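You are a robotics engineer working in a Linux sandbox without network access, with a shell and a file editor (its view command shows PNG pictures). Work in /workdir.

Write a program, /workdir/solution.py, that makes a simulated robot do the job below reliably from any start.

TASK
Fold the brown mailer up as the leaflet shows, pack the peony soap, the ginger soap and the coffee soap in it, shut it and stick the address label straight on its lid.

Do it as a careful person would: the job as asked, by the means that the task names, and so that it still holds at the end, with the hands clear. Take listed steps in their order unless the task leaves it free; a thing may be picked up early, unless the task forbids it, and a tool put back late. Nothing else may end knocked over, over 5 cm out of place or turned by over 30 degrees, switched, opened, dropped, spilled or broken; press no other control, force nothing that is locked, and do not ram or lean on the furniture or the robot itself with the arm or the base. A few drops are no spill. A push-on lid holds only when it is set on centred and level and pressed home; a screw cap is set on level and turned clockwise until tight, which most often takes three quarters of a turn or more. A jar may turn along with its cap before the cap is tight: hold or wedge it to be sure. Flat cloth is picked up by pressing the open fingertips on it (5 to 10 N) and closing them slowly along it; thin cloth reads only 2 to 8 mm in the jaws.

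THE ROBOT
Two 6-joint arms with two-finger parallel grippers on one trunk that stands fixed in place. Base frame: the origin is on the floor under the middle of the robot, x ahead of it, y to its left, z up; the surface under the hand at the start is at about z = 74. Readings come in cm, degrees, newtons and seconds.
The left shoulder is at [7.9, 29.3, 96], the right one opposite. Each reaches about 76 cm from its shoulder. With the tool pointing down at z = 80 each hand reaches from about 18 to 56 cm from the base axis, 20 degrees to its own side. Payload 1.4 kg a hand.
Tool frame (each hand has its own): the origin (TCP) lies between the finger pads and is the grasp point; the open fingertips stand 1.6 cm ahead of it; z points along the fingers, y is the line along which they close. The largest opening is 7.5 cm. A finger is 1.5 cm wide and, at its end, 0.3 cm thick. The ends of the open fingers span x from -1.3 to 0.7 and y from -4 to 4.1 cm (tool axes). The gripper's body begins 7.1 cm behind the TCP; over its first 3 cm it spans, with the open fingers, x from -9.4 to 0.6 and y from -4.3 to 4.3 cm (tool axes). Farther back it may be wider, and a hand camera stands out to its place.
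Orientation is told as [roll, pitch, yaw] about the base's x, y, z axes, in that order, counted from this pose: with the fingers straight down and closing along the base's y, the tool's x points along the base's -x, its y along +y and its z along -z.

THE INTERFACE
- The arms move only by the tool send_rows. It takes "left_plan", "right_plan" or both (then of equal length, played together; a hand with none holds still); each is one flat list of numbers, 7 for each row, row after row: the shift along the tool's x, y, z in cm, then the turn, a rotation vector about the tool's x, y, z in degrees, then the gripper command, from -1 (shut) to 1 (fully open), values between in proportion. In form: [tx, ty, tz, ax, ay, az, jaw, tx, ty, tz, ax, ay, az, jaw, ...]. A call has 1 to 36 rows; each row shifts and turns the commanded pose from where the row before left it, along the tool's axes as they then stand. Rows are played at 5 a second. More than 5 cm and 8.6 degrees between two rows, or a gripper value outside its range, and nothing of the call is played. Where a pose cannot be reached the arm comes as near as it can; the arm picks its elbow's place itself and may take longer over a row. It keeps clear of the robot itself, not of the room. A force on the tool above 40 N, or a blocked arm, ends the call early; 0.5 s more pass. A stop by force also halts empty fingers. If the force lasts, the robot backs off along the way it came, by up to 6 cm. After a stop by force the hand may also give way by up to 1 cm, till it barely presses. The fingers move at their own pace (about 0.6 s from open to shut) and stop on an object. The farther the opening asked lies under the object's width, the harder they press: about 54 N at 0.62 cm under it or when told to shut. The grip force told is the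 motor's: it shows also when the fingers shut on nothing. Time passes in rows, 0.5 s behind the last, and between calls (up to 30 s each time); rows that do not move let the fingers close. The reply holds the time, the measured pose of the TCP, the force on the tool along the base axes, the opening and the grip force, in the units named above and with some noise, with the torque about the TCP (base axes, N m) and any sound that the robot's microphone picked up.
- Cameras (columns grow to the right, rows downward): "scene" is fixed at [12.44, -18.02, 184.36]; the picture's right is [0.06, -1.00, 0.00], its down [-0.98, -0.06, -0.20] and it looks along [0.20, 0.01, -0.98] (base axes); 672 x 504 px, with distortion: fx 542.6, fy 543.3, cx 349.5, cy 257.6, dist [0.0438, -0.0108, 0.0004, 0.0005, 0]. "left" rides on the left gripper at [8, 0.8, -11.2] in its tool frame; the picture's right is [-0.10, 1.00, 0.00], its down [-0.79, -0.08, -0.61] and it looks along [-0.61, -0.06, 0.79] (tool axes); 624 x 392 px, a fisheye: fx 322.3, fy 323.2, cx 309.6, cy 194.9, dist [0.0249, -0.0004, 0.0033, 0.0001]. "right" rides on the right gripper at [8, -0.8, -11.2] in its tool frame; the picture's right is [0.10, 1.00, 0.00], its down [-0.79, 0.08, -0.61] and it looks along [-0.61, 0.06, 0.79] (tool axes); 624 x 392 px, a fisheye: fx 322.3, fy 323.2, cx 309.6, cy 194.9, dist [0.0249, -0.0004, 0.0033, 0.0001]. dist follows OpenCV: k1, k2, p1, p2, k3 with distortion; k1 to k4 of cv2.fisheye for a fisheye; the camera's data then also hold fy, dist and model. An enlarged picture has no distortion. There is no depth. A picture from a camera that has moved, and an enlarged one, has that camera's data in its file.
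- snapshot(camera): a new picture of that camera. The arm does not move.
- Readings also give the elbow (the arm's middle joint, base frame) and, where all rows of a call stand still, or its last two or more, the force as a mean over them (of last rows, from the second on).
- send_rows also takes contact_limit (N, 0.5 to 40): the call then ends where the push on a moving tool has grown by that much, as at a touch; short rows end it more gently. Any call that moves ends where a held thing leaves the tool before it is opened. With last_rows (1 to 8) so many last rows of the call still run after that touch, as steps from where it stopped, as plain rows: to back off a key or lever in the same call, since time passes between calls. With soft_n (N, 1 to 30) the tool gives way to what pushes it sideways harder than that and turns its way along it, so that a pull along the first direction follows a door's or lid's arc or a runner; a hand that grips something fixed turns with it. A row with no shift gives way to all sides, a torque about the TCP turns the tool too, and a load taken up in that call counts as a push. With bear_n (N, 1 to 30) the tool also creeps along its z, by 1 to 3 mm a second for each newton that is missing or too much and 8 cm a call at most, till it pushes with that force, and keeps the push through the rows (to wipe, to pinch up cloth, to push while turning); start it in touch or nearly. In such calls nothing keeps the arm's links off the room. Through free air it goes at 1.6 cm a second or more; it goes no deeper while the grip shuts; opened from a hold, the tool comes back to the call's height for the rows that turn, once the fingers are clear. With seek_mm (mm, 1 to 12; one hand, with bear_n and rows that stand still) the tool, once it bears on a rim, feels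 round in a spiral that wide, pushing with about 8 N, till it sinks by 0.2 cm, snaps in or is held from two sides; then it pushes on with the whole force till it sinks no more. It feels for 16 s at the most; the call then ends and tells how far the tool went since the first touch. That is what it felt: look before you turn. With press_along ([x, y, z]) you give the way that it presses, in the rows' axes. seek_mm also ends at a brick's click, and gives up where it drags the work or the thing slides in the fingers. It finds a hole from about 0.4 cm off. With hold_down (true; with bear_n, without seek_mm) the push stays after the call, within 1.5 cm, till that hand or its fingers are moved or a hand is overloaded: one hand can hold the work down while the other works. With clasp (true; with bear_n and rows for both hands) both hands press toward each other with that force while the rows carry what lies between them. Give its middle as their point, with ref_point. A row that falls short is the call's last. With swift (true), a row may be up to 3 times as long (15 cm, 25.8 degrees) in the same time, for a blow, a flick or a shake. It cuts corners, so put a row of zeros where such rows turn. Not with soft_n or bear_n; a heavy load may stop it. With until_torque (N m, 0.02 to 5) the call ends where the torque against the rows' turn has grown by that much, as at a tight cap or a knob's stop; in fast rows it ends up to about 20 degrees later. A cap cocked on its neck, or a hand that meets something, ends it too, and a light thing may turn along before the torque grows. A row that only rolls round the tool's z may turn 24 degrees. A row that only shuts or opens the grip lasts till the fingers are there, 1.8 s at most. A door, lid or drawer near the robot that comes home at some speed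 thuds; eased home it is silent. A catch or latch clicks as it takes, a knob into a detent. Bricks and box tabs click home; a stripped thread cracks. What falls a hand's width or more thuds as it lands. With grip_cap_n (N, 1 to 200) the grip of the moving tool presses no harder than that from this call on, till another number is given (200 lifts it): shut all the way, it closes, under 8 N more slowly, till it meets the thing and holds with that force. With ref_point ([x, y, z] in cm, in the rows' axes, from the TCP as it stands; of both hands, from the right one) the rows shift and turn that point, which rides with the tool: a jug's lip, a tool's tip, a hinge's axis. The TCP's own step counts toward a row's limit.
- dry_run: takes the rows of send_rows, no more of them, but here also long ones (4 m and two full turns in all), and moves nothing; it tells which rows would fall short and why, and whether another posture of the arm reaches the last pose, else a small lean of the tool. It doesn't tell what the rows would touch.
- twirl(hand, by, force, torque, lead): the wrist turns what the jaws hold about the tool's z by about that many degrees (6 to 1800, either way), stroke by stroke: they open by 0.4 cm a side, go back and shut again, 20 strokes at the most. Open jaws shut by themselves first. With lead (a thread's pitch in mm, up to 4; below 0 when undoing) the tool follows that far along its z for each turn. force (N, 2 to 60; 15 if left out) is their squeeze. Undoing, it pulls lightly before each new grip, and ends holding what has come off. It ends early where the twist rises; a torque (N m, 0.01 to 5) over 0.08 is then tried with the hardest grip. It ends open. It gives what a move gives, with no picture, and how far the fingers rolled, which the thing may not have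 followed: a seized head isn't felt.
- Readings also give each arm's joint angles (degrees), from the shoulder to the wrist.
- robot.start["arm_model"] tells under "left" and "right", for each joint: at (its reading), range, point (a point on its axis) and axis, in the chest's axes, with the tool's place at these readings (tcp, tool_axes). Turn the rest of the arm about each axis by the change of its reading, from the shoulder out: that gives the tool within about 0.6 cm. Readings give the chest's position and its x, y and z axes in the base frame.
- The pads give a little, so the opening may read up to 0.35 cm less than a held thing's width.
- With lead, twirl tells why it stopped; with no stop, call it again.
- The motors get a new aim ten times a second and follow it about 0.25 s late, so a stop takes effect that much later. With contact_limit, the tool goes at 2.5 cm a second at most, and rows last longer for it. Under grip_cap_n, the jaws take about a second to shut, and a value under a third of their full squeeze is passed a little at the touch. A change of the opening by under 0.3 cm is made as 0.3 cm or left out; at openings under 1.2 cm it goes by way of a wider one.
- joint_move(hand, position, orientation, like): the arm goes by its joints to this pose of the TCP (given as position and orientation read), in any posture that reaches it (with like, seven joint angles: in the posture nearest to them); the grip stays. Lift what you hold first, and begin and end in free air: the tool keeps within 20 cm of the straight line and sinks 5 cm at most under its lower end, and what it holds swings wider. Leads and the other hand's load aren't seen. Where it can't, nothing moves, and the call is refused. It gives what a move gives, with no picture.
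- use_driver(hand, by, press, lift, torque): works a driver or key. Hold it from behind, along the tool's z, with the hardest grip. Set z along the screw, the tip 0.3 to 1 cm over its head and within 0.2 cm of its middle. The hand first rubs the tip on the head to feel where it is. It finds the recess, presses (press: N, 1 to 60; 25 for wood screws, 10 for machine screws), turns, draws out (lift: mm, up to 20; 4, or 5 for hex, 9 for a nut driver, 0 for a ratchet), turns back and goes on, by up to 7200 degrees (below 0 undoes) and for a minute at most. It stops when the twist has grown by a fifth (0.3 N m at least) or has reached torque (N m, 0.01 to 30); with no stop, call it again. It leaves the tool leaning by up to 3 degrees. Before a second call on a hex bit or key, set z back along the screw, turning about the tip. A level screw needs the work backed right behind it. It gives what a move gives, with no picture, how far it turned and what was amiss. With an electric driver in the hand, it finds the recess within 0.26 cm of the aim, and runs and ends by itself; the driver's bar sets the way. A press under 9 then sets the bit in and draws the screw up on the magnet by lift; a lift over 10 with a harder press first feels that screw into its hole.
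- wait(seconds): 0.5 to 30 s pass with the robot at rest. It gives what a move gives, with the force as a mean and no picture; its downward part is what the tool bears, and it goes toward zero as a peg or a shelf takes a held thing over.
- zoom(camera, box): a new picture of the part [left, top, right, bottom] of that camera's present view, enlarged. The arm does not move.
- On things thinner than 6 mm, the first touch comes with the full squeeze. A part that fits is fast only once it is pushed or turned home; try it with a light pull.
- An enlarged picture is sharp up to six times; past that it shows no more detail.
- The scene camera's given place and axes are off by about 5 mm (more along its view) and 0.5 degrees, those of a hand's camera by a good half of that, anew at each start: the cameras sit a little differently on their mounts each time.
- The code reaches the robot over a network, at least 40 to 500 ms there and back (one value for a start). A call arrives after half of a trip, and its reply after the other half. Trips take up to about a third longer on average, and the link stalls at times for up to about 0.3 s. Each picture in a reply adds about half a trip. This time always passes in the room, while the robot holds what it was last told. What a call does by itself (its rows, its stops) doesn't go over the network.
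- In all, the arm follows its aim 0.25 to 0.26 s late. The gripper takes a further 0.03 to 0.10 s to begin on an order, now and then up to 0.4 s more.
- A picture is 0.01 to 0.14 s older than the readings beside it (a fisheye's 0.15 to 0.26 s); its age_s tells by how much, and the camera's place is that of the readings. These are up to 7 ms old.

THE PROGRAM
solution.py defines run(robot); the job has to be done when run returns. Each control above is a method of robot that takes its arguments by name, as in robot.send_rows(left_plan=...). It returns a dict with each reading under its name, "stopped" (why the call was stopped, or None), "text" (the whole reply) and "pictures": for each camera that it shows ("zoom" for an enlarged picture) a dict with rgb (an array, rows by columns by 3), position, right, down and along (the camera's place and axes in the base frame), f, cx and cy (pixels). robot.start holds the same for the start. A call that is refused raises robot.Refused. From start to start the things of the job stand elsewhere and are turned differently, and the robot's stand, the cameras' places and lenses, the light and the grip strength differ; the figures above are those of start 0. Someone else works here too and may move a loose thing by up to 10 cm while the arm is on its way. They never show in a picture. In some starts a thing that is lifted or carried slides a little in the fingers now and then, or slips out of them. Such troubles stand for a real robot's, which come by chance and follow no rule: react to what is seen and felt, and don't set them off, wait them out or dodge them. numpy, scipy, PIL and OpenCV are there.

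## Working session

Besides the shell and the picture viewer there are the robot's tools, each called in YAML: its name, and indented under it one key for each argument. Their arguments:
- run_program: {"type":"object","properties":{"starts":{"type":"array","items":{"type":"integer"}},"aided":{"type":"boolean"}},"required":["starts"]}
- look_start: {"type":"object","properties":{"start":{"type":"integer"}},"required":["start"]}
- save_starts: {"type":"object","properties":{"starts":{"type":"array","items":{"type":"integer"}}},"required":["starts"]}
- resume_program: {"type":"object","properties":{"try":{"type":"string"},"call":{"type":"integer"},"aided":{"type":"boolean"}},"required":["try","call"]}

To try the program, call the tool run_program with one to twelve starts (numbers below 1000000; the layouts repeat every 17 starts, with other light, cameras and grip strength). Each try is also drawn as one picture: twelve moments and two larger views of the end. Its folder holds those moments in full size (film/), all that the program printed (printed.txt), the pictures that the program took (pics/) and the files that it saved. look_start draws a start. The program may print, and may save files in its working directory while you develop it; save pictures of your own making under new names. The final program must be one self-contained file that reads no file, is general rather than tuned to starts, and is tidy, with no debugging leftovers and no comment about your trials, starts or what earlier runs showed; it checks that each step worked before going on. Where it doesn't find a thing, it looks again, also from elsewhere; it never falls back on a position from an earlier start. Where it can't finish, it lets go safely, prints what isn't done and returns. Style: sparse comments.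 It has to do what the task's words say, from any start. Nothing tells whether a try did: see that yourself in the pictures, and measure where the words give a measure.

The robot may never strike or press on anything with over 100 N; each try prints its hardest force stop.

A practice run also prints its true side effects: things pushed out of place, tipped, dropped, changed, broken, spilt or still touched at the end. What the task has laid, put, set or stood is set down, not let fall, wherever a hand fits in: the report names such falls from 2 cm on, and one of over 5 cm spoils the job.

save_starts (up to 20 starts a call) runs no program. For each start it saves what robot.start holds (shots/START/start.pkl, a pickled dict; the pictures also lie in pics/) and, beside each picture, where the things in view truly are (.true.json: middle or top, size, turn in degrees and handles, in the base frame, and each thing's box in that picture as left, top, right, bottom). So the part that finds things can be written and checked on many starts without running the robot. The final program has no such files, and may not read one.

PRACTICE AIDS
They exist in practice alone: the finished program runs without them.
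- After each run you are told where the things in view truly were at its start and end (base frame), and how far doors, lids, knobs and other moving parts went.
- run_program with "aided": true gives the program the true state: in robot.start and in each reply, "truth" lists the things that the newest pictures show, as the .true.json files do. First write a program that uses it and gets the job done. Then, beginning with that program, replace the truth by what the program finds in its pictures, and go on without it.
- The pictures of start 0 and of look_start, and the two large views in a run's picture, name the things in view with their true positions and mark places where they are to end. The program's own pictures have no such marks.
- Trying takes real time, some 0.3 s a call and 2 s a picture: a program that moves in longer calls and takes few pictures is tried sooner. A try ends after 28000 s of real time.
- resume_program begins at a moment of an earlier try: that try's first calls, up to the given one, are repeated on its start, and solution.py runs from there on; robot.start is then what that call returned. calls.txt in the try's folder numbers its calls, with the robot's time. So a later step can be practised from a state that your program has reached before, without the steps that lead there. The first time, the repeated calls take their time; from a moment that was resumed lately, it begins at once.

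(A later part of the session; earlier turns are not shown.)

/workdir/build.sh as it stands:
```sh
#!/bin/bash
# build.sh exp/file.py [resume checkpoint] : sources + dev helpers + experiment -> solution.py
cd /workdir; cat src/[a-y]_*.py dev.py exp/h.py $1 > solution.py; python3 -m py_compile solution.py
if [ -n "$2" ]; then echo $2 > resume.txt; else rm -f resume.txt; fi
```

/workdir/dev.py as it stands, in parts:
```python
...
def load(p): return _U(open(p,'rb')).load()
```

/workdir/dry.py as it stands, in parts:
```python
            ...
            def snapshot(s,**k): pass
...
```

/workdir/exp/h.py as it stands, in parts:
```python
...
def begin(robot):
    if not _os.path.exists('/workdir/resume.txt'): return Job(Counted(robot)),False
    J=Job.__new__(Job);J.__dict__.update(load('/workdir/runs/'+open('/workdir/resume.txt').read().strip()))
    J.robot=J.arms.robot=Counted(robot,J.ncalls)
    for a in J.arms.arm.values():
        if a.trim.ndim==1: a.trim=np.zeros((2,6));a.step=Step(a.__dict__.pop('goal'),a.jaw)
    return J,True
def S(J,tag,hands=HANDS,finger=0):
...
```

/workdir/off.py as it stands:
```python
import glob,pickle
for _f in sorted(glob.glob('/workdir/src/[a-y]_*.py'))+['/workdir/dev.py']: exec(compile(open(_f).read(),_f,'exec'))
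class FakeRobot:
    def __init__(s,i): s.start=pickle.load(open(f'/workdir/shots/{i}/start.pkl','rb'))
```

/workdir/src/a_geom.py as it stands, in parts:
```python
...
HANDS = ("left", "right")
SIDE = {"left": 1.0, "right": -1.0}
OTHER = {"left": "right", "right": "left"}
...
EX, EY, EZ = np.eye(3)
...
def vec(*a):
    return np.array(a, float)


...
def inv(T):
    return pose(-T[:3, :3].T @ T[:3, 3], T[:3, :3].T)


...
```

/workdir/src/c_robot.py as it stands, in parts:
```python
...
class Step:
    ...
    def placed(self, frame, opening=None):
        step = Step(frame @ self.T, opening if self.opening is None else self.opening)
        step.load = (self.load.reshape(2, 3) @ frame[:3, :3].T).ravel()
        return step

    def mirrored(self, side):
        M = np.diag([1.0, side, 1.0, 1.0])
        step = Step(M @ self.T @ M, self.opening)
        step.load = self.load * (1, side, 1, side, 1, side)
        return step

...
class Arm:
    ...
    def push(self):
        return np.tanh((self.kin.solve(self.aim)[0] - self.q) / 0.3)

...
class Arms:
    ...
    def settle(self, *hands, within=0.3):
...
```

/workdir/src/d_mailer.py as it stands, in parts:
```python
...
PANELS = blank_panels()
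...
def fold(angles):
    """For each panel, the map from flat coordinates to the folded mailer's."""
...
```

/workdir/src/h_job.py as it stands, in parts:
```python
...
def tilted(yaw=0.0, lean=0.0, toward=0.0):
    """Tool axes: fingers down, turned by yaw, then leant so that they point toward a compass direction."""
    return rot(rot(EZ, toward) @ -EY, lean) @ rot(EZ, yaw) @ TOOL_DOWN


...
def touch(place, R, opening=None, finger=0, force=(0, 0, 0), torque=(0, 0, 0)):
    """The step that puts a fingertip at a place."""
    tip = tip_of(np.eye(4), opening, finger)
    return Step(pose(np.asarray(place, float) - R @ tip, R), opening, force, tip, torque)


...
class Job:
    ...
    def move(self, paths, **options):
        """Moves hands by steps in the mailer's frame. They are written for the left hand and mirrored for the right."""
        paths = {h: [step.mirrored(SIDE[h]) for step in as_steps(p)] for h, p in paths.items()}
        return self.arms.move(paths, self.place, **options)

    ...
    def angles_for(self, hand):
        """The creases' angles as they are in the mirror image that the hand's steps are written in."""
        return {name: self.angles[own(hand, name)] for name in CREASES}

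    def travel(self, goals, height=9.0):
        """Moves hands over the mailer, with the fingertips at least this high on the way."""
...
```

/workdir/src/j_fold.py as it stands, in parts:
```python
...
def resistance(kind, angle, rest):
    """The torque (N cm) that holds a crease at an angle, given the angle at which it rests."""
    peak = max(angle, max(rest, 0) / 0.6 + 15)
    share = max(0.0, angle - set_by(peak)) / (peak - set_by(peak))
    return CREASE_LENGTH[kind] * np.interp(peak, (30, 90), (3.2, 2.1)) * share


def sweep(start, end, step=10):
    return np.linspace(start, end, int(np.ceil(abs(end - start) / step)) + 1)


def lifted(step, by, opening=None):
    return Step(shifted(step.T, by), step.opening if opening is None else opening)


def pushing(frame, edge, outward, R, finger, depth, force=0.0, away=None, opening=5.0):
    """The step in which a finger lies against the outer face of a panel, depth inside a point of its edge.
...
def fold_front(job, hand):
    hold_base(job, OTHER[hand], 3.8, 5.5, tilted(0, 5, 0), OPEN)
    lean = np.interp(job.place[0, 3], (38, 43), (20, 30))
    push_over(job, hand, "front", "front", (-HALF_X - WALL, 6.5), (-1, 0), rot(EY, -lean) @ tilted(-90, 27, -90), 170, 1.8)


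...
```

resume_program:
  try: "026_start10"
  call: 40
  aided: true

```text
start 10: the program crashed; ended at 256 s after 100 calls; force stops 0; side effects: none; picture: runs/045_start10/film.png
truly, at the start (base frame, cm): brown mailer middle [37.3, -3.3, 74.1], turned -107.0 degrees; peony soap middle [35.1, 31.4, 75.0], turned -165.0 degrees; brown mailer inside top [37.7, -3.4, 74.3], turned -107.0 degrees; ginger soap middle [59.8, 26.1, 75.0], turned -124.0 degrees; coffee soap middle [49.0, 29.2, 75.0], turned -1.0 degrees; address label middle [38.6, -40.0, 81.6], turned -86.0 degrees; brown mailer right outer wall middle [33.2, -16.9, 74.1], turned to -0.0 degrees (shut 90.0, open 0.0); brown mailer front wall middle [28.4, -0.6, 74.1], turned to 0.0 degrees (shut 90.0, open 0.0); brown mailer right front ear middle [24.7, -13.2, 74.1], turned to -0.0 degrees (shut 90.0, open 0.0); brown mailer right wall top middle [32.1, -20.5, 74.1], turned to 0.0 degrees (shut 90.0, open 0.0); brown mailer back wall middle [46.2, -6.0, 74.1], turned to -0.0 degrees (shut 90.0, open 0.0); brown mailer right back ear middle [42.3, -18.5, 74.1], turned to 0.0 degrees (shut 90.0, open 0.0); brown mailer right inner wall middle [31.0, -24.0, 74.1], turned to 0.0 degrees (shut 90.0, open 0.0); brown mailer left front ear middle [32.3, 11.9, 74.1], turned to -0.0 degrees (shut 90.0, open 0.0); brown mailer left outer wall middle [41.4, 10.3, 74.1], turned to -0.0 degrees (shut 90.0, open 0.0); brown mailer right lid wing middle [51.4, -20.3, 74.1], turned to 0.0 degrees (shut 90.0, open 0.0)
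truly, at the end (base frame, cm): brown mailer middle [38.0, -1.7, 74.1], turned -91.0 degrees; peony soap middle [35.1, 31.4, 75.0], turned -165.0 degrees; brown mailer inside top [38.4, -1.7, 74.3], turned -91.0 degrees; ginger soap middle [59.8, 26.1, 75.0], turned -124.0 degrees; coffee soap middle [49.0, 29.2, 75.0], turned -1.0 degrees; address label middle [38.6, -40.0, 81.6], turned -86.0 degrees; brown mailer left inner wall middle [38.4, 19.7, 75.5], turned to 25.1 degrees (shut 90.0, open 0.0); brown mailer right inner wall middle [37.7, -23.0, 75.6], turned to 26.4 degrees (shut 90.0, open 0.0); brown mailer left wall top middle [38.3, 16.3, 74.2], turned to -0.6 degrees (shut 90.0, open 0.0); brown mailer right wall top middle [37.7, -19.7, 74.2], turned to -0.8 degrees (shut 90.0, open 0.0); brown mailer left front ear middle [30.5, 11.6, 76.8], turned to 0.1 degrees (shut 90.0, open 0.0); brown mailer left outer wall middle [38.3, 12.6, 74.2], turned to 0.1 degrees (shut 90.0, open 0.0); brown mailer right outer wall middle [37.8, -15.9, 74.2], turned to 0.1 degrees (shut 90.0, open 0.0); brown mailer right front ear middle [30.0, -14.7, 76.8], turned to 0.0 degrees (shut 90.0, open 0.0); brown mailer right back ear middle [47.0, -14.8, 75.2], turned to 23.5 degrees (shut 90.0, open 0.0); brown mailer left back ear middle [47.4, 11.1, 75.2], turned to 23.0 degrees (shut 90.0, open 0.0)
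truly, parts that move: brown mailer right outer wall turns from 90 (shut) to 0 (open) degrees: -0 at the start, -0.1 to 0.2 on the way, 0.1 at the end; brown mailer front wall turns from 90 (shut) to 0 (open) degrees: 0 at the start, 0 to 57.3 on the way, 55 at the end; brown mailer right front ear turns from 90 (shut) to 0 (open) degrees: -0 at the start, -0 to -0 on the way, 0 at the end; brown mailer right wall top turns from 90 (shut) to 0 (open) degrees: 0 at the start, -0.9 to 1.1 on the way, -0.8 at the end; brown mailer back wall turns from 90 (shut) to 0 (open) degrees: -0 at the start, -0.1 to -0 on the way, 0 at the end; brown mailer right back ear turns from 90 (shut) to 0 (open) degrees: 0 at the start, 0 to 55.8 on the way, 23.5 at the end; brown mailer right inner wall turns from 90 (shut) to 0 (open) degrees: 0 at the start, 0 to 59.7 on the way, 26.4 at the end; brown mailer left front ear turns from 90 (shut) to 0 (open) degrees: -0 at the start, -0 to 0.1 on the way, 0.1 at the end
.4 10.9 0.1] e[-0.2 0. -0.1][-0. 1. 0.] x[ -0. -1. -12.] w5.1 g5 M[-0.1 0.1] 1  
rolled l[ 8.8 10.4 0.7] e[ 0.3 -0.2 0.4][-0. 0. -1.] x[ -0. -0. -11.] w4.9 g9 M[-0.3 0.3] -1 lbe56 
  look59  [111 128] [38.78 -1.02] -1.5 
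  look61  [ 93 122] [38.65 -0.94] -1.5 
clamp l[-0.2 19.1 0.1] e[-0.2 0.4 -0.1][0. 1. 0.] x[ -0. -2. -12.] w6.1 g3 M[-0.1 0.2] -1 lbe23 
rolled l[ 0.1 18.5 0.8] e[0.1 0. 0.4][-0. 0. -0.] x[ 0. -1. -11.] w5.8 g10 M[-0.2 0.2] -1 li59 
  look67  [114 133] [38.42 -0.53] -2.0 
  look70  [108 123] [38.58 -0.51] -1.9 
clamp r[ 8.1 10.9 -0.2] e[-0.5 0. -0.4][-0. 1. 0.] x[ -0. -1. -11.] w5.1 g6 M[-0.1 -0.5] -0 li25 
rolled r[ 8.2 10.4 0.3] e[-0.4 -0.2 -0. ][-0. 1. 0.] x[ 1. -0. -11.] w5.0 g9 M[-0.3 -0.7] 2 rbe56 
  look76  [121 131] [38.33 -1.13] -1.0 
  look78  [ 99 112] [38.23 -1.24] -1.0 
clamp r[-0.3 18.9 -0.1] e[-0.3 0.2 -0.3][0. 0. 0.] x[-1. -1. -9.] w6.1 g2 M[-0. -0.5] 0 rbe24 
rolled r[-0.2 18.3 0.8] e[-0.2 -0.2 0.2][-0. 1. 1.] x[ 1. -0. -11.] w5.5 g11 M[-0. -0.5] 1 ri60 
  look84  [119 132] [37.93 -1.58] -0.6 
== pried call 85
over l[-1.5 8.6 0.3] e[-0.4 2.1 -1. ][4. 1. 1.] x[ 0. -2. -7.] w4.9 M[ 0.2 -0.1] -0 F48 
more l[-1.8 8.9 -0.2] e[-0.9 2.4 -1.2][5. 2. 2.] x[ 2. -1. -24.] w4.9 M[ 0.2 -0.1] -0  
  look98  [514 576] [38.23 -1.57] -0.8 
front M[-0.1 -0.1] -0 ri26 
over l[-1.7 8.8 0.2] e[-0.6 2.3 -1. ][4. 2. 2.] x[ 1. -2. -8.] w5.0 M[-0.1 -0.1] -0 F52 
more l[-2.2 9.2 -0.4] e[-1.3 2.7 -1.3][5. 2. 1.] x[ 1. -1. -24.] w4.9 M[-0.1 -0.1] -0  
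  look113  [531 574] [38.23 -1.54] -1.0 
front M[-0.1 -0.2] -0  
over l[-1.6 8.7 0.2] e[-0.6 2.2 -1. ][4. 1. 2.] x[ 1. -2. -8.] w5.0 M[-0.1 -0.2] -0 F54 
more l[-2. 9. -0.3] e[-1. 2.5 -1.2][5. 2. 2.] x[ 2. -1. -24.] w5.0 M[-0.1 -0.2] -0  
  look126  [533 577] [38.15 -1.54] -1.1 
front M[-0. -0.2] 0  
over l[-1.7 8.5 0.2] e[-0.6 2. -1. ][4. 1. 1.] x[ 0. -1. -7.] w5.0 M[-0. -0.2] 0  
more l[-2. 8.8 -0.3] e[-1. 2.3 -1.2][5. 2. 1.] x[ 1. -1. -24.] w5.0 M[-0. -0.2] 0  
  look140  [542 581] [38.14 -1.56] -1.2 
front M[-0.1 -0.1] 0  
Traceback (most recent call last):
  File "solution.py", line 1548, in run
    stand_front(J)
    ~~~~~~~~~~~^^^
  File "solution.py", line 1183, in stand_front
    raise Failed("the front wall would not stand up")
<run_path>.Failed: the front wall would not stand up
```

```bash
cd /workdir && cat runs/045_start10/printed.txt | head -12; ls runs/045_start10 runs/045_start10/pics | head -80; cat runs/045_start10/calls.txt | sed -n 1,110p | cut -c1-150 | tail -62
```

```text
  look43  [134 135] [39.05 -1.52] -0.7 
clamp l[-6.4 6.2 0.1] e[-0.3 0.2 -0.1][1. 0. 0.] x[ 2. -1. -15.] w6.4 g3 M[-0. -0.3] -0  
rolled l[-5.9 5.9 0.6] e[ 0.1 -0.1 0.2][ 1. -1. -0.] x[ 1. 0. -15.] w6.2 g17 M[-0. -0.3] -0 F48 
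again l[-6. 6. 0.5] e[-0. 0. 0.1][ 0. -1. -1.] x[ 1. -0. -15.] w6.3 g18 M[-0.2 -0.2] -0 F57 
  look50  [139 144] [38.79 -1.32] -0.2 
  look52  [110 122] [38.96 -1.65] -0.7 
clamp l[ 8.4 10.9 0.1] e[-0.2 0. -0.1][-0. 1. 0.] x[ -0. -1. -12.] w5.1 g5 M[-0.1 0.1] 1  
rolled l[ 8.8 10.4 0.7] e[ 0.3 -0.2 0.4][-0. 0. -1.] x[ -0. -0. -11.] w4.9 g9 M[-0.3 0.3] -1 lbe56 
  look59  [111 128] [38.78 -1.02] -1.5 
  look61  [ 93 122] [38.65 -0.94] -1.5 
clamp l[-0.2 19.1 0.1] e[-0.2 0.4 -0.1][0. 1. 0.] x[ -0. -2. -12.] w6.1 g3 M[-0.1 0.2] -1 lbe23 
rolled l[ 0.1 18.5 0.8] e[0.1 0. 0.4][-0. 0. -0.] x[ 0. -1. -11.] w5.8 g10 M[-0.2 0.2] -1 li59 
runs/045_start10:
calls.txt
ck_pried.pkl
film
film.png
log.pkl
look_043.pkl
look_050.pkl
look_052.pkl
look_059.pkl
look_061.pkl
look_067.pkl
look_070.pkl
look_076.pkl
look_078.pkl
look_084.pkl
look_098.pkl
look_113.pkl
look_126.pkl
look_140.pkl
pics
printed.txt
solution.py

runs/045_start10/pics:
051_right.json
051_right.png
055_left.json
055_left.png
064_left.json
064_left.png
067_left.json
067_left.png
076_left.json
076_left.png
078_left.json
078_left.png
086_left.json
086_left.png
090_right.json
090_right.png
098_right.json
098_right.png
100_right.json
100_right.png
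108_right.json
108_right.png
124_left.json
124_left.png
125_right.json
125_right.png
142_left.json
142_left.png
143_right.json
143_right.png
157_left.json
157_left.png
158_right.json
158_right.png
173_left.json
173_left.png
174_right.json
174_right.png
49 69.3 s send_rows
50 69.3 s snapshot
51 73.8 s send_rows
52 73.8 s snapshot
53 75.1 s send_rows
54 76.1 s send_rows
55 77.9 s send_rows
56 80.7 s send_rows
57 84.5 s send_rows
58 87.7 s send_rows
59 87.7 s snapshot
60 90.4 s send_rows
61 90.5 s snapshot
62 91.8 s send_rows
63 93.6 s send_rows
64 96.0 s send_rows
65 100.0 s send_rows
66 103.4 s send_rows
67 103.5 s snapshot
68 106.3 s send_rows
69 108.9 s send_rows
70 109.0 s snapshot
71 110.3 s send_rows
72 112.0 s send_rows
73 114.8 s send_rows
74 118.9 s send_rows
75 122.1 s send_rows
76 122.2 s snapshot
77 125.0 s send_rows
78 125.1 s snapshot
79 126.4 s send_rows
80 128.2 s send_rows
81 130.8 s send_rows
82 135.3 s send_rows
83 138.7 s send_rows
84 138.7 s snapshot
85 141.6 s send_rows
86 144.7 s send_rows
87 147.0 s send_rows
88 148.2 s send_rows
89 150.0 s send_rows
90 152.0 s send_rows
91 153.3 s send_rows
92 154.3 s send_rows
93 159.8 s send_rows
94 161.2 s send_rows
95 164.4 s send_rows
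96 168.9 s send_rows
97 169.0 s snapshot
98 169.1 s snapshot
99 173.7 s send_rows
100 176.1 s send_rows
101 177.2 s send_rows
102 178.2 s send_rows
103 179.2 s send_rows
104 181.0 s send_rows
105 182.9 s send_rows
106 184.3 s send_rows
107 185.3 s send_rows
108 189.6 s send_rows
109 190.9 s send_rows
110 194.1 s send_rows
```

View /workdir/runs/045_start10/film.png

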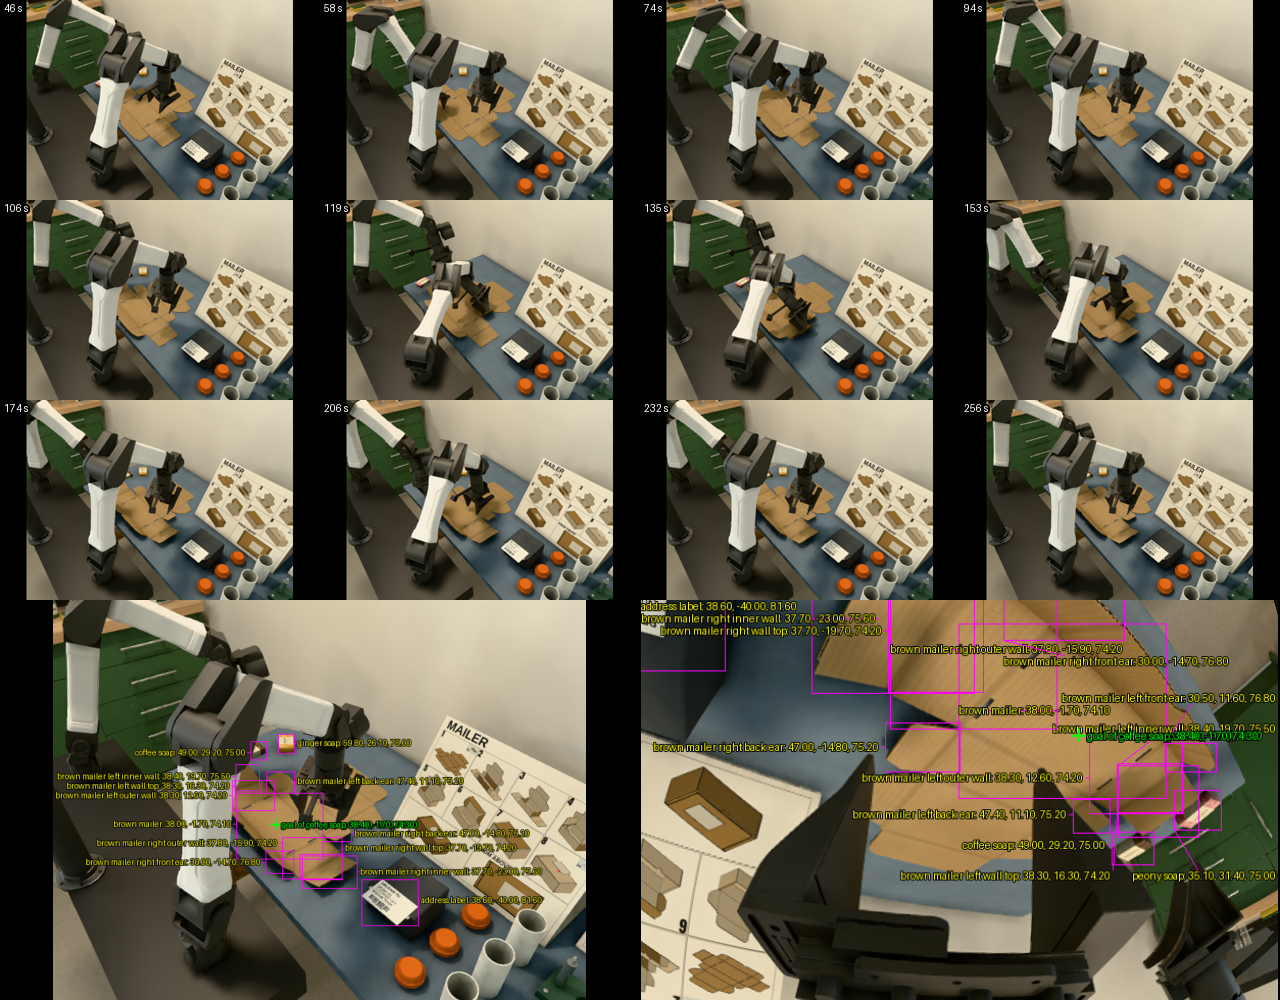

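```bash
cd /workdir && ls runs | tail -22; grep -n "def pushing" -A14 runs/038_start10/solution.py; grep -n "def fold_front(" -A6 runs/038_start10/solution.py;  grep -n "def push_over" -A30 runs/038_start10/solution.py; grep -l "^over.* F1[0-9][0-9]" runs/*/printed.txt; grep -h "^over.* F[0-9]" -A1 runs/0[234]*/printed.txt | cut -c1-170 | head -30
```

```text
024_start7
025_start10
026_start10
027_start10
028_start10
029_start10
030_start10
031_start10
032_start10
033_start10
034_start10
035_start10
036_start10
037_start10
038_start10
039_start10
040_start10
041_start10
042_start10
043_start10
044_start10
045_start10
990:def pushing(frame, edge, outward, R, finger, depth, force=0.0, away=None, opening=5.0):
991-    """The step in which a finger lies against the outer face of a panel, depth inside a point of its edge.
992-
993-    While the panel is still low the finger also bears on that edge, to carry it by friction.
994-    """
995-    edge = apply(frame, (*edge, CARD / 2))
996-    along, push = frame[:3, :3] @ vec(*outward, 0), frame[:3, 2]
997-    slant = min(0, wrap(atan2(R[:, 2] @ push, -R[:, 2] @ along) - 60) + 60)
998-    down, side = push * sin(slant) - along * cos(slant), push * cos(slant) + along * sin(slant)
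999-    away = max(-1.0, slant / 35) if away is None else away
1000-    tip = edge + min(depth, (edge[2] - 0.6) / max(0.1, -down[2]) if slant else depth) * down - (0.25 + away) * side
1001-    return touch(tip, R, opening, finger, force * push)
1002-
1003-
1004-def land(job, steps):
1101:def fold_front(job, hand):
1102-    hold_base(job, OTHER[hand], 3.8, 5.5, tilted(0, 5, 0), OPEN)
1103-    push_over(job, hand, "front", "front", (-HALF_X - WALL, 6.5), (-1, 0), rot(EY, -18) @ tilted(-90, 27, -90), 163, 1.8)
1104-
1105-
1106-def on_front(angle, y, height, force=(0, 0, 0), opening=0.0, lean=20):
1107-    """The step that has the front wall between the fingertips, at a height along the wall."""
1066:def push_over(job, hand, name, kind, edge, outward, R, angle, depth):
1067-    """Folds a raised flap over with the shut fingers, while the other hand holds the blank."""
1068-    angles = job.angles_for(hand)
1069-    rest = angles[name]
1070-    lever = np.subtract(edge, PANELS[name][1]) @ outward - depth
1071-    finger = np.sign(R[:, 1] @ vec(*outward, 0))
1072-
1073-    def step(a, force=0.0, away=None):
1074-        return pushing(fold({**angles, name: a})[name], edge, outward, R, finger, depth, force, away)
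1075-
1076-    start = step(rest, away=0.8)
1077-    job.travel({hand: lifted(start, 4 * EZ)})
1078-    job.move({hand: lifted(start, 0.2 * EZ)}, speed=8, rest=1)
1079-    job.arms.settle(hand)
1080-    arc = [step(a, resistance(kind, a, rest) / lever) for a in (rest, rest, *sweep(rest, 60, 5), *sweep(70, angle))]
1081-    job.move({hand: arc}, speed=8, rest=1)
1082-    S(job, 'over', [hand], finger)
1083-    force = resistance(kind, angle, rest) / lever
1084-    for _ in range(3):
1085-        behind = job.tip(hand, finger)[2] - tip_of(arc[-1].T, arc[-1].opening, finger)[2]
1086-        if behind < 0.15 or force > 24:
1087-            break
1088-        force = min(25, force + 10 * behind)
1089-        job.move({hand: [step(angle, force)] * 2}, rest=1)
1090-        S(job, 'more', [hand], finger)
1091-    back = [step(a, resistance(kind, a, set_by(angle)) / lever, 0.0) for a in sweep(angle, set_by(angle), 15)]
1092-    clear = step(set_by(angle) - 8, away=1.0)
1093-    job.move({hand: back + [clear, lifted(clear, 5 * EZ)]}, speed=12)
1094-
1095-
1096-def fold_back_ear(job, hand):
runs/032_start10/printed.txt
runs/034_start10/printed.txt
runs/038_start10/printed.txt
over l[-6.9 11.6 -0.1] e[-5.1 4.1 -3. ][ 9. 10. 1.] x[ 8. -3. -10.] w0.0 M[3.4 0.4] -15 F13 rbe24 
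  look114  [ 37 425] [37.71 -1.29] -1.6 F80/20
--
over l[-2.4 6.7 2.6] e[-0.5 0.2 -0.4][1. 2. 1.] x[ 5. -1. -7.] w5.0 M[ 0.4 -0.3] -1 F142 lbe23 lfe-14 rfe-14 
  look115  [333 409] [38.46 -1.42] -1.1 
--
over l[-1.5 6.5 3.3] e[0. 0. 0.8][-0. -0. 0.] x[ 5. -2. -13.] w5.0 M[ 0.4 -0.2] -0 F142 lfe-13 rfe-13 
  look98  [332 405] [38.35 -1.71] -0.3 lfe0/-3 rfe-0/-3
--
over l[-5.4 7.6 4.3] e[-0.4 0.4 0.4][0. 1. 0.] x[-4. -1. -3.] w0.0 r[-6. 5.5 4.5] e[0. 0. 0.][-0. 0. -1.] x[ 0. -0. -10.] w0.3 M[-0.1 0. ] 1 F88 lfe172 
  look109  [230 270] [38.49 -1.47] 0.6 lfe96/93
--
over l[8.5 6.7 1. ] e[-0.2 -0.1 -0.2][-0. 0. -0.] x[ 0. -1. -4.] w5.0 M[-0. -0.1] 0 F74 lbe170 
  look132  [239 304] [38.08 -1.91] -0.5 
--
over l[-0.2 7. 2.9] e[1.1 0.5 1. ][ 1. -4. 1.] x[ 3. -2. -15.] w5.0 M[1. 0.2] -4 F146 lfe-23 rfe-23 
more l[0.4 7. 1.7] e[ 1.7 0.5 -0.2][ 2. -5. 1.] x[ 2. 2. -15.] w5.0 M[1. 0.2] -4 F161 lfe-75 rfe-75 
--
over l[-5.9 7.6 4. ] e[-0.9 0.4 0. ][ 2. 0. -0.] x[-3. -0. 5.] w0.0 g43 r[-6.5 5.4 4.3] e[-0.4 -0.1 -0.2][-0. 1. -2.] x[ 0. 1. -8.] w0.3 g60 M[-0.4 -0. ] 1 F88 lfe172 
  look147  [210 279] [39.03 -0.78] -2.9 lfe95/93
--
over l[-6.1 5.9 4.1] e[-0.1 0.4 -0.4][ 1. -1. -0.] x[-1. 0. -5.] w0.3 g60 r[-5.4 7.2 4.1] e[-0.4 0. 0.2][0. 1. 0.] x[-3. -1. -3.] w0.0 g41 M[ 0.1 -0.3] -0 F86 rfe172 
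  look158  [227 279] [39.01 -0.98] -3.3 
--
over l[8.5 6.8 0.7] e[-0.2 -0. -0.4][ 1. -1. -1.] x[-2. 1. 1.] w5.0 M[ 0.1 -0.1] 0 F84 lbe172 
  look171  [215 244] [38.88 -0.92] -3.7 lbe94/91
--
over l[-7.9 7.8 3.9] e[-2.9 0.6 -0. ][ 1. 6. -1.] x[-1. -0. -2.] w0.0 g46 r[-8. 7.3 2.6] e[-1.9 1.8 -1.8][4. 4. 0.] x[-0. -0. -1.] w0.0 g46 M[ 0.6 -0.5] -1 F38 
  look110  [158 202] [38.83 -1.84] -1.2 lfe95/-1
--
```

```bash
cd /workdir && cat dry.py lg.py dev.py | cut -c1-260
```

```text
# offline dry run: python3 dry.py exp/x.py checkpoint ; checks reach and clearance of every move
import sys
exec(open('/workdir/off.py').read());exec(open('/workdir/exp/h.py').read())
from scipy.spatial import ConvexHull
PTS={}
for n,p in PANELS.items():
    o=np.array(p[3]);g=np.mgrid[o[:,0].min():o[:,0].max()+.01:.5,o[:,1].min():o[:,1].max()+.01:.5].reshape(2,-1).T
    g=g[[cv2.pointPolygonTest(np.float32(o),tuple(x),False)>=0 for x in g]]
    e=np.vstack([np.linspace(a,b,int(norm(b-a)/.25)+2) for a,b in zip(o,np.roll(o,-1,0))])
    g=np.vstack([g,e]);PTS[n]=np.c_[g,np.full(len(g),CARD/2)]
PN=['tipA','rootA','tipB','rootB','body','wrist','stick','cam']
def clearance(T,w,hand,angles,skip=()):
    F=fold(angles);out={}
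    for pn,part in zip(PN,hand_parts(hand,max(w,0))):
        eq=ConvexHull(part).equations
        out['table',pn]=apply(T,part)[:,2].min()
        for n in NAMES:
            if n in skip: continue
            P=apply(inv(T)@F[n],PTS[n]);out[n,pn]=(P@eq[:,:3].T+eq[:,3]).max(1).min()-CARD/2
    return out
def draw(items,angles,path,k=9):
    ims=[];F=fold(angles)
    for V in (np.array([[0,-1,0],[-1,0,0]]),np.array([[0,-1,0],[0,0,-1]]),np.array([[1,0,0],[0,0,-1]])):
        im=np.full((46*k,56*k,3),255,np.uint8);c=vec(28,26 if V[1,0] else 40);px=lambda P:np.int32((P@V.T+c)*k)
        for n in NAMES: cv2.polylines(im,[px(apply(F[n],[(x,y,CARD/2) for x,y in PANELS[n][3]]))],1,(30,90,160))
        for (T,w,h),col in zip(items,[(200,0,0),(0,140,0),(0,0,200),(0,0,0)]*3):
            for p in hand_parts(h,w): cv2.polylines(im,[cv2.convexHull(px(apply(T,p)))],1,col)
        ims.append(im)
    cv2.imwrite(path,np.hstack(ims))
DIRS=unit(np.random.RandomState(0).randn(3000,3))
def hand_gap(P):
    hi=np.array([(p@DIRS.T).max(0) for p in P[0]]);lo=np.array([(p@DIRS.T).min(0) for p in P[1]])
    return (lo[None]-hi[:,None]).max(2).min()
def dry_play(s,steps,**o):
    J=JOB[0];line=[];s.sounds+=' click click'
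    for h,st in steps.items():
        a=s[h];rows=a.rows(st);m=min(a.margin(x.T) for x in st);worst={}
        for x in st[::max(1,len(st)//8)]+st[-1:]:
            for k,v in clearance(inv(J.place)@x.T,x.opening,h,J.angles).items():
                if v<(1.0 if not k[1].startswith('tip') else -.1) and not (k[0]=='table' and v>.3): worst[k]=min(v,worst.get(k,9))
        a.aim,a.step,a.want,a.way=rows[-1];a.read=a.reading_for(a.step.T,0.);a.q=a.kin.solve(a.read)[0];a.width=max(a.step.opening,0)
        line.append(f"{h[0]} n{len(st)} m{m:.0f}"+('!!' if m<3 else '')+' '+' '.join(f'{short(k[0])}/{k[1]}:{v:.1f}' for k,v in sorted(worst.items(),key=lambda kv:kv[1])[:5]))
    P=[np.vstack([apply(s[h].goal,p) for p in hand_parts(h,s[h].width)]) for h in HANDS]
    d=hand_gap([[apply(s[h].goal,p) for p in hand_parts(h,s[h].width)] for h in HANDS])
    print('   ',' | '.join(line),f'hands {d:.1f}' if d<5 else '');return True
JOB=[None];DRY=True
if __name__=='__main__':
    Arms.play=dry_play;Arms.settle=lambda *a,**k:None;Arms.wait=lambda *a:None;Job.look=lambda *a,**k:[]
    def _m(J,hand,name,angles,*a):
        J.angles[own(hand,name)]=v={'left inner':25,'front':28,'left back ear':23}[name] if max(angles)<50 else 91;return v
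    def _l(J,*a,shapes=(),**k):
        if len(shapes)>1 and 'front' in shapes[0]: J.angles.update(shapes[22])
        return []
    Job.look=_l
    Job.measure=_m
    def begin(r):
        J=Job.__new__(Job);J.__dict__.update(load('/workdir/runs/'+sys.argv[2]));JOB[0]=J
        for a in J.arms.arm.values():
            if a.trim.ndim==1: a.trim=np.zeros((2,6));a.step=Step(a.__dict__.pop('goal'),a.jaw)
        class R:
            truth=[];n=0
            def snapshot(s,**k): pass
        J.robot=R();return J,True
    def ckpt(*a): pass
    def S(J,tag,*a,**k): print(tag)
    exec(open(sys.argv[1]).read());run(None)
import sys
exec(open('/workdir/off.py').read())
run=glob.glob(f'runs/{sys.argv[1]}*')[0]
L=pickle.load(open(run+'/log.pkl','rb'));J=load(sorted(glob.glob(run+'/look_*.pkl'))[-1])['track']
for i,l in list(enumerate(L))[int(sys.argv[2]):int(sys.argv[3]) or None]:
    o=[]
    for h in HANDS:
        A=J.arms[h];T=inv(J.place)@A.model(A.kin.solve(l[h]['read'])[0],0.);G=inv(J.place)@l[h]['goal']
        o.append(f"{h[0]}{apply(T,(.3,0,1.6)).round(1)} g{apply(G,(.3,0,1.6)).round(1)} f{np.round(l[h]['f'])} w{l[h]['w']:.1f}")
    print(i,re.sub(r'\s+',' ',' '.join(o)),l.get('text',''))
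# development helpers (not part of the final program)
import pickle, time as _time, json as _json, os as _os
np.set_printoptions(precision=2, suppress=True, linewidth=200)
LONG={'left front ear':'left front ear','right front ear':'right front ear','left back ear':'left back ear','right back ear':'right back ear','left outer wall':'left outer','right outer wall':'right outer','left wall top':'left top','right wall top':'right top
def short(n): return ''.join(w[0] for w in n.split()) if ' ' in n else n[0].upper()
def truth_of(reply): return {t['name']:t for t in reply.get('truth',[]) or []}
def true_angles(reply): return {LONG[n[13:]]:t['now'] for n,t in truth_of(reply).items() if n[13:] in LONG and 'now' in t}
def true_box(reply):
    t=truth_of(reply).get('brown mailer')
    if not t: return None
    B=on_table(*t['centre'][:2],t['yaw']+90)
    ax=[np.cross(t2['axis'],EZ) if n[13:]=='front wall' else None for n,t2 in truth_of(reply).items() if n[13:]=='front wall']
    return B
def fmt_angles(a): return ' '.join(f'{short(k)}{v:.0f}' for k,v in sorted(a.items()) if abs(v)>=.5)
def notes_of(r): return ' '.join('|'+l[:170] for l in r.get('text','').split('\n') if l.strip() and not l.startswith(('time','left_','right_','chest','left joints','right joints','stops so far')))
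def overlay(view,path=None,arms=None):
    im=np.ascontiguousarray(view.camera.rgb.copy())
    if view.hidden is not None:
        cs,_=cv2.findContours(view.hidden,cv2.RETR_LIST,cv2.CHAIN_APPROX_NONE);cv2.drawContours(im,cs,-1,(255,0,255),1)
    im=cv2.resize(im,None,fx=2,fy=2,interpolation=cv2.INTER_CUBIC)
    for uv,n,d,w in zip(*getattr(view,'last',[])):
        c=(0,255,0) if w>.2 and abs(d)<1.5 else (255,0,0)
        cv2.circle(im,tuple(np.int32((uv*2+.5)*8)),12,c,-1,cv2.LINE_AA,3)
    if path: cv2.imwrite(path,im[...,::-1])
    return im
class _P(pickle.Pickler):
    def persistent_id(s,o): return o.__name__ if isinstance(o,type) and globals().get(o.__name__) is o and o.__name__!='Rotation' else None
class _U(pickle.Unpickler):
    def persistent_load(s,n): return globals()[n]
def dump(o,p):
    with open(p,'wb') as f: _P(f).dump(o)
def load(p): return _U(open(p,'rb')).load()
```

```bash
cd /workdir && python3 lg.py 045 36 50; python3 lg.py 038 0 0 | sed -n 30,62p | cut -c1-200
```

```text
36 l[-12.4 7.6 8.9] g[-12.3 7.9 9. ] f[ 5. -2. -0.] w0.0 r[ 3.7 -5.3 3.2] g[ 3.6 -5.5 3.3] f[0. 0. 2.] w7.5 
37 l[-12.5 7.6 8.9] g[-12.3 7.9 9. ] f[ 5. -2. -1.] w0.0 r[ 3.7 -5.4 1.1] g[ 3.6 -5.5 1.1] f[ 0. -0. 3.] w7.5 
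38 l[-12.5 7.6 8.9] g[-12.3 7.9 9. ] f[ 4. -3. -1.] w0.0 r[ 3.3 -5.4 -0.2] g[ 3.6 -5.5 0.3] f[ 0. -2. 24.] w7.5 
39 l[-10.6 6.4 5.1] g[-10.3 6.4 5.6] f[ 1. -0. 4.] w5.0 r[ 3.3 -5.4 -0.2] g[ 3.6 -5.5 0.3] f[ 0. -2. 24.] w7.5 
40 l[-10.7 6.4 1.6] g[-10.3 6.4 1.8] f[ 2. -0. 4.] w5.0 r[ 3.3 -5.4 -0.2] g[ 3.6 -5.5 0.3] f[ 1. -1. 25.] w7.5 
41 l[-10.3 6.3 1.8] g[-10.3 6.4 1.8] f[-1. -1. 3.] w5.0 r[ 3.3 -5.4 -0.2] g[ 3.6 -5.5 0.3] f[ 0. -1. 24.] w7.5 
42 l[0.6 8.4 1. ] g[1.1 6.5 2.1] f[-5. 3. 7.] w4.9 r[ 3.5 -5.6 -0. ] g[ 3.6 -5.5 0.3] f[ 1. 1. 15.] w7.5 
43 l[0.2 8.9 0.4] g[1.2 6.5 1.8] f[-4. 3. 26.] w4.9 r[ 3.5 -5.6 -0. ] g[ 3.6 -5.5 0.3] f[ 0. 1. 15.] w7.5 
44 l[-4.8 5.8 11.6] g[-5.4 6.4 10.9] f[ 1. 1. -3.] w5.0 r[ 3.5 -5.6 -0. ] g[ 3.6 -5.5 0.3] f[ 0. 1. 16.] w7.5 
45 l[-0.2 17.1 12.9] g[-0.4 17. 13. ] f[-7. 1. -1.] w7.5 r[ 0. -16.9 13.1] g[ -0.1 -17. 13. ] f[ 6. 4. -1.] w7.5 
46 l[-12.1 7.7 8.9] g[-12. 7.9 9. ] f[ 5. -3. -0.] w0.0 r[ -0. -17. 13.1] g[ -0.1 -17. 13. ] f[6. 4. 0.] w7.5 
47 l[-12.1 7.7 8.9] g[-12. 7.9 9. ] f[ 4. -3. -1.] w0.0 r[ 3.6 -5.3 3. ] g[ 3.9 -5.5 3.3] f[ 1. -0. 3.] w7.5 
48 l[-12.1 7.7 8.9] g[-12. 7.9 9. ] f[ 4. -3. -1.] w0.0 r[ 3.7 -5.2 0.9] g[ 3.9 -5.5 1.1] f[-0. -0. 3.] w7.5 
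49 l[-12.1 7.7 8.9] g[-12. 7.9 9. ] f[ 5. -4. -1.] w0.0 r[ 3.7 -5.9 0.5] g[ 3.9 -5.5 1.1] f[ 7. 6. -2.] w7.5 
29 l[-7.7 5.3 2.7] g[-8.2 5.1 2.7] f[-7. 0. 16.] w6.2 r[ 1.2 -17.5 12.9] g[ 1.2 -17.7 12.9] f[-0. -0. -1.] w7.5 
30 l[-9.3 5.2 6.9] g[-9.4 5. 7.1] f[ 6. -2. -2.] w7.5 r[ 1.2 -17.5 12.9] g[ 1.2 -17.7 12.9] f[ 1. -1. -0.] w7.5 
31 l[ 7.9 14. 2.4] g[ 8.2 13.3 2.6] f[ 0. -1. 3.] w6.6 r[ 1.2 -17.5 12.9] g[ 1.2 -17.7 12.9] f[0. 1. 0.] w7.5 
32 l[ 8.5 13.7 1.2] g[ 8.3 13.2 0.9] f[-0. -1. 3.] w6.6 r[ 1.2 -17.5 12.9] g[ 1.2 -17.7 12.9] f[-0. -0. 1.] w7.5 
33 l[ 8.4 13.7 0.6] g[ 8.3 13.2 0.9] f[-7. 3. 2.] w6.6 r[ 1.2 -17.5 12.9] g[ 1.2 -17.7 12.9] f[-1. -0. -0.] w7.5 
34 l[ 8.6 13.3 1. ] g[ 8.3 13.2 0.9] f[-7. 2. 1.] w6.6 r[ 1.2 -17.5 12.9] g[ 1.2 -17.7 12.9] f[ 0. -1. 1.] w7.5 
35 l[ 8.2 13.4 -0.1] g[ 8.3 13.2 0.1] f[ 1. -1. 14.] w6.6 r[ 1.2 -17.5 12.9] g[ 1.2 -17.7 12.9] f[ 0. -1. 0.] w7.5 
36 l[ 8.2 13.5 -0.1] g[ 8.3 13.2 0.1] f[-0. 0. 16.] w5.1 r[ 1.2 -17.5 12.9] g[ 1.2 -17.7 12.9] f[1. 0. 0.] w7.5 
37 l[ 8.6 11.6 2.7] g[ 8.4 11.8 2.4] f[-6. 7. 15.] w5.0 r[ 1.2 -17.5 12.9] g[ 1.2 -17.7 12.9] f[ 0. -0. -0.] w7.5 
38 l[ 8.5 13.5 7.7] g[ 8.3 13.2 7.1] f[ 6. -4. -1.] w7.5 r[ 1.2 -17.5 12.9] g[ 1.2 -17.7 12.9] f[ 1. 1. -1.] w7.5 
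39 l[-1.2 21.9 2.7] g[-1.1 21.5 2.6] f[ 1. -1. 1.] w7.5 r[ 1.2 -17.5 12.9] g[ 1.2 -17.7 12.9] f[0. 0. 0.] w7.5 
40 l[-0.9 22. 1.1] g[-1.2 21.7 0.9] f[-0. -1. 3.] w7.5 r[ 1.2 -17.5 12.9] g[ 1.2 -17.7 12.9] f[-0. 0. -0.] w7.5 
41 l[-1. 22.1 0.7] g[-1.2 21.7 0.9] f[-7. 1. 2.] w7.5 r[ 1.2 -17.5 12.9] g[ 1.2 -17.7 12.9] f[ 0. -1. 0.] w7.5 
42 l[-0.6 21.8 1.1] g[-1.2 21.7 0.9] f[-7. 1. 1.] w7.5 r[ 1.2 -17.5 12.9] g[ 1.2 -17.7 12.9] f[1. 0. 0.] w7.5 
43 l[-1.2 22. -0.1] g[-1.2 21.7 0.1] f[ 1. -3. 16.] w7.5 r[ 1.2 -17.5 12.9] g[ 1.2 -17.7 12.9] f[0. 0. 0.] w7.5 
44 l[-1.1 22.2 -0.2] g[-1.2 21.7 0.1] f[ 0. -1. 14.] w6.2 r[ 1.2 -17.5 12.9] g[ 1.2 -17.7 12.9] f[-2. 0. 0.] w7.5 
45 l[-0.7 20.1 3. ] g[-1.1 20.1 2.8] f[-4. 4. 13.] w5.9 r[ 1.2 -17.6 12.9] g[ 1.2 -17.7 12.9] f[-0. -0. -0.] w7.5 
46 l[-0.8 20.2 3.3] g[-1.1 20.1 2.8] f[-4. 3. 14.] w5.2 r[ 1.2 -17.5 12.9] g[ 1.2 -17.7 12.9] f[-0. 0. 0.] w7.5 
47 l[-1. 21.9 7.5] g[-1.2 21.7 7.1] f[ 7. -3. 0.] w7.5 r[ 1.2 -17.5 12.9] g[ 1.2 -17.7 12.9] f[-0. -1. -0.] w7.5 
48 l[-0.8 17. 13.3] g[-0.8 17.3 13. ] f[-8. 3. -2.] w7.5 r[ 1.2 -17.6 12.9] g[ 1.2 -17.7 12.9] f[-0. 0. 1.] w7.5 
49 l[-0.8 17. 13.4] g[-0.8 17.3 13. ] f[-6. 2. -2.] w7.5 r[ 8.5 -13. 2.3] g[ 9. -12.9 2.6] f[ 1. -1. 2.] w6.8 
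50 l[-0.8 17. 13.4] g[-0.8 17.3 13. ] f[-7. 2. -1.] w7.5 r[ 8.9 -12.7 0.9] g[ 9.3 -12.8 0.9] f[-2. -1. 2.] w6.8 
51 l[-0.8 17. 13.4] g[-0.8 17.3 13. ] f[-7. 3. -1.] w7.5 r[ 9. -12.6 0.8] g[ 9.3 -12.8 0.9] f[-7. -5. 2.] w6.8 
52 l[-0.8 16.9 13.4] g[-0.8 17.3 13. ] f[-6. 3. -2.] w7.5 r[ 8.8 -12.5 -0.3] g[ 9.3 -12.8 0.1] f[ 1. 0. 13.] w6.8 
53 l[-0.8 16.9 13.4] g[-0.8 17.3 13. ] f[-7. 3. -1.] w7.5 r[ 8.7 -12.6 -0.4] g[ 9.3 -12.8 0.1] f[-0. -2. 14.] w5.2 
54 l[-0.8 16.9 13.4] g[-0.8 17.3 13. ] f[-6. 2. -0.] w7.5 r[ 8.9 -11.1 2.3] g[ 9.2 -11.3 2.4] f[-5. -6. 15.] w4.8 
55 l[-0.8 16.9 13.4] g[-0.8 17.3 13. ] f[-6. 2. -0.] w7.5 r[ 9.5 -12.7 7.2] g[ 9.3 -12.8 7.1] f[ 9. 4. -1.] w7.5 
56 l[-0.8 16.8 13.4] g[-0.8 17.3 13. ] f[-5. 2. -1.] w7.5 r[ 0.8 -21.8 2.3] g[ 1.1 -22. 2.6] f[1. 1. 3.] w7.5 
57 l[-0.8 16.8 13.4] g[-0.8 17.3 13. ] f[-5. 2. -1.] w7.5 r[ 0.9 -22. 0.8] g[ 1. -22.1 0.9] f[1. 1. 4.] w7.5 
58 l[-0.8 16.8 13.4] g[-0.8 17.3 13. ] f[-6. 2. -1.] w7.5 r[ 0.5 -22.3 -0.4] g[ 1. -22.1 0.1] f[ 1. 2. 11.] w7.5 
59 l[-0.8 16.8 13.4] g[-0.8 17.3 13. ] f[-5. 1. -1.] w7.5 r[ 0.5 -22.4 -0.4] g[ 1. -22.1 0.1] f[-0. 0. 12.] w6.1 
60 l[-0.7 16.8 13.4] g[-0.8 17.3 13. ] f[-4. 2. -0.] w7.5 r[ 0.5 -20.4 2.8] g[ 0.9 -20.5 2.8] f[-5. -6. 14.] w5.6 
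61 l[-0.7 16.8 13.4] g[-0.8 17.3 13. ] f[-4. 2. -0.] w7.5 r[ 0.4 -20.3 3. ] g[ 0.9 -20.5 2.8] f[-4. -4. 14.] w5.0 
```

```bash
cd /workdir && cat > exp/e26.py <<'EOF'
def push_over(job, hand, name, kind, edge, outward, R, angle, depth):
    angles = job.angles_for(hand)
    rest = angles[name]
    lever = np.subtract(edge, PANELS[name][1]) @ outward - depth
    finger = np.sign(R[:, 1] @ vec(*outward, 0))
    def step(a, force=0.0, away=None):
        return pushing(fold({**angles, name: a})[name], edge, outward, R, finger, depth, force, away)
    def bracing(push):
        brace = hold.placed(np.eye(4))
        brace.load[:2] -= 0.8 * push.load[:2] * (1, -1)
        return brace
    hold = job.arms[OTHER[hand]].step.placed(inv(job.place)).mirrored(SIDE[OTHER[hand]])
    start = step(rest, away=0.8)
    job.travel({hand: lifted(start, 4 * EZ)})
    job.move({hand: lifted(start, 0.2 * EZ)}, speed=8, rest=1)
    job.arms.settle(hand)
    angles_on_way = (rest, rest, *sweep(rest, max(rest, 60), 5), *sweep(max(rest, 60) + 10, angle))
    arc = [step(a, 0.1 + resistance(kind, a, rest) / lever) for a in angles_on_way]
    for k in range(0,len(arc),2):
        part=arc[k:k+2]
        job.move({hand: part, OTHER[hand]: [bracing(s) for s in part]}, speed=8, rest=0)
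        S(job, 'a%.0f'%angles_on_way[min(k+1,len(arc)-1)], HANDS, finger)
def run(robot):
    J,resumed=begin(robot)
    J.travel({"left": touch((-12, 8, 9), tilted(-90, 25, -90), 0)})
    J.robot.snapshot(camera='scene')
    fold_front(J,'left')
EOF
./build.sh exp/e26.py 045_start10/ck_pried.pkl
```

```text
(no output)
```

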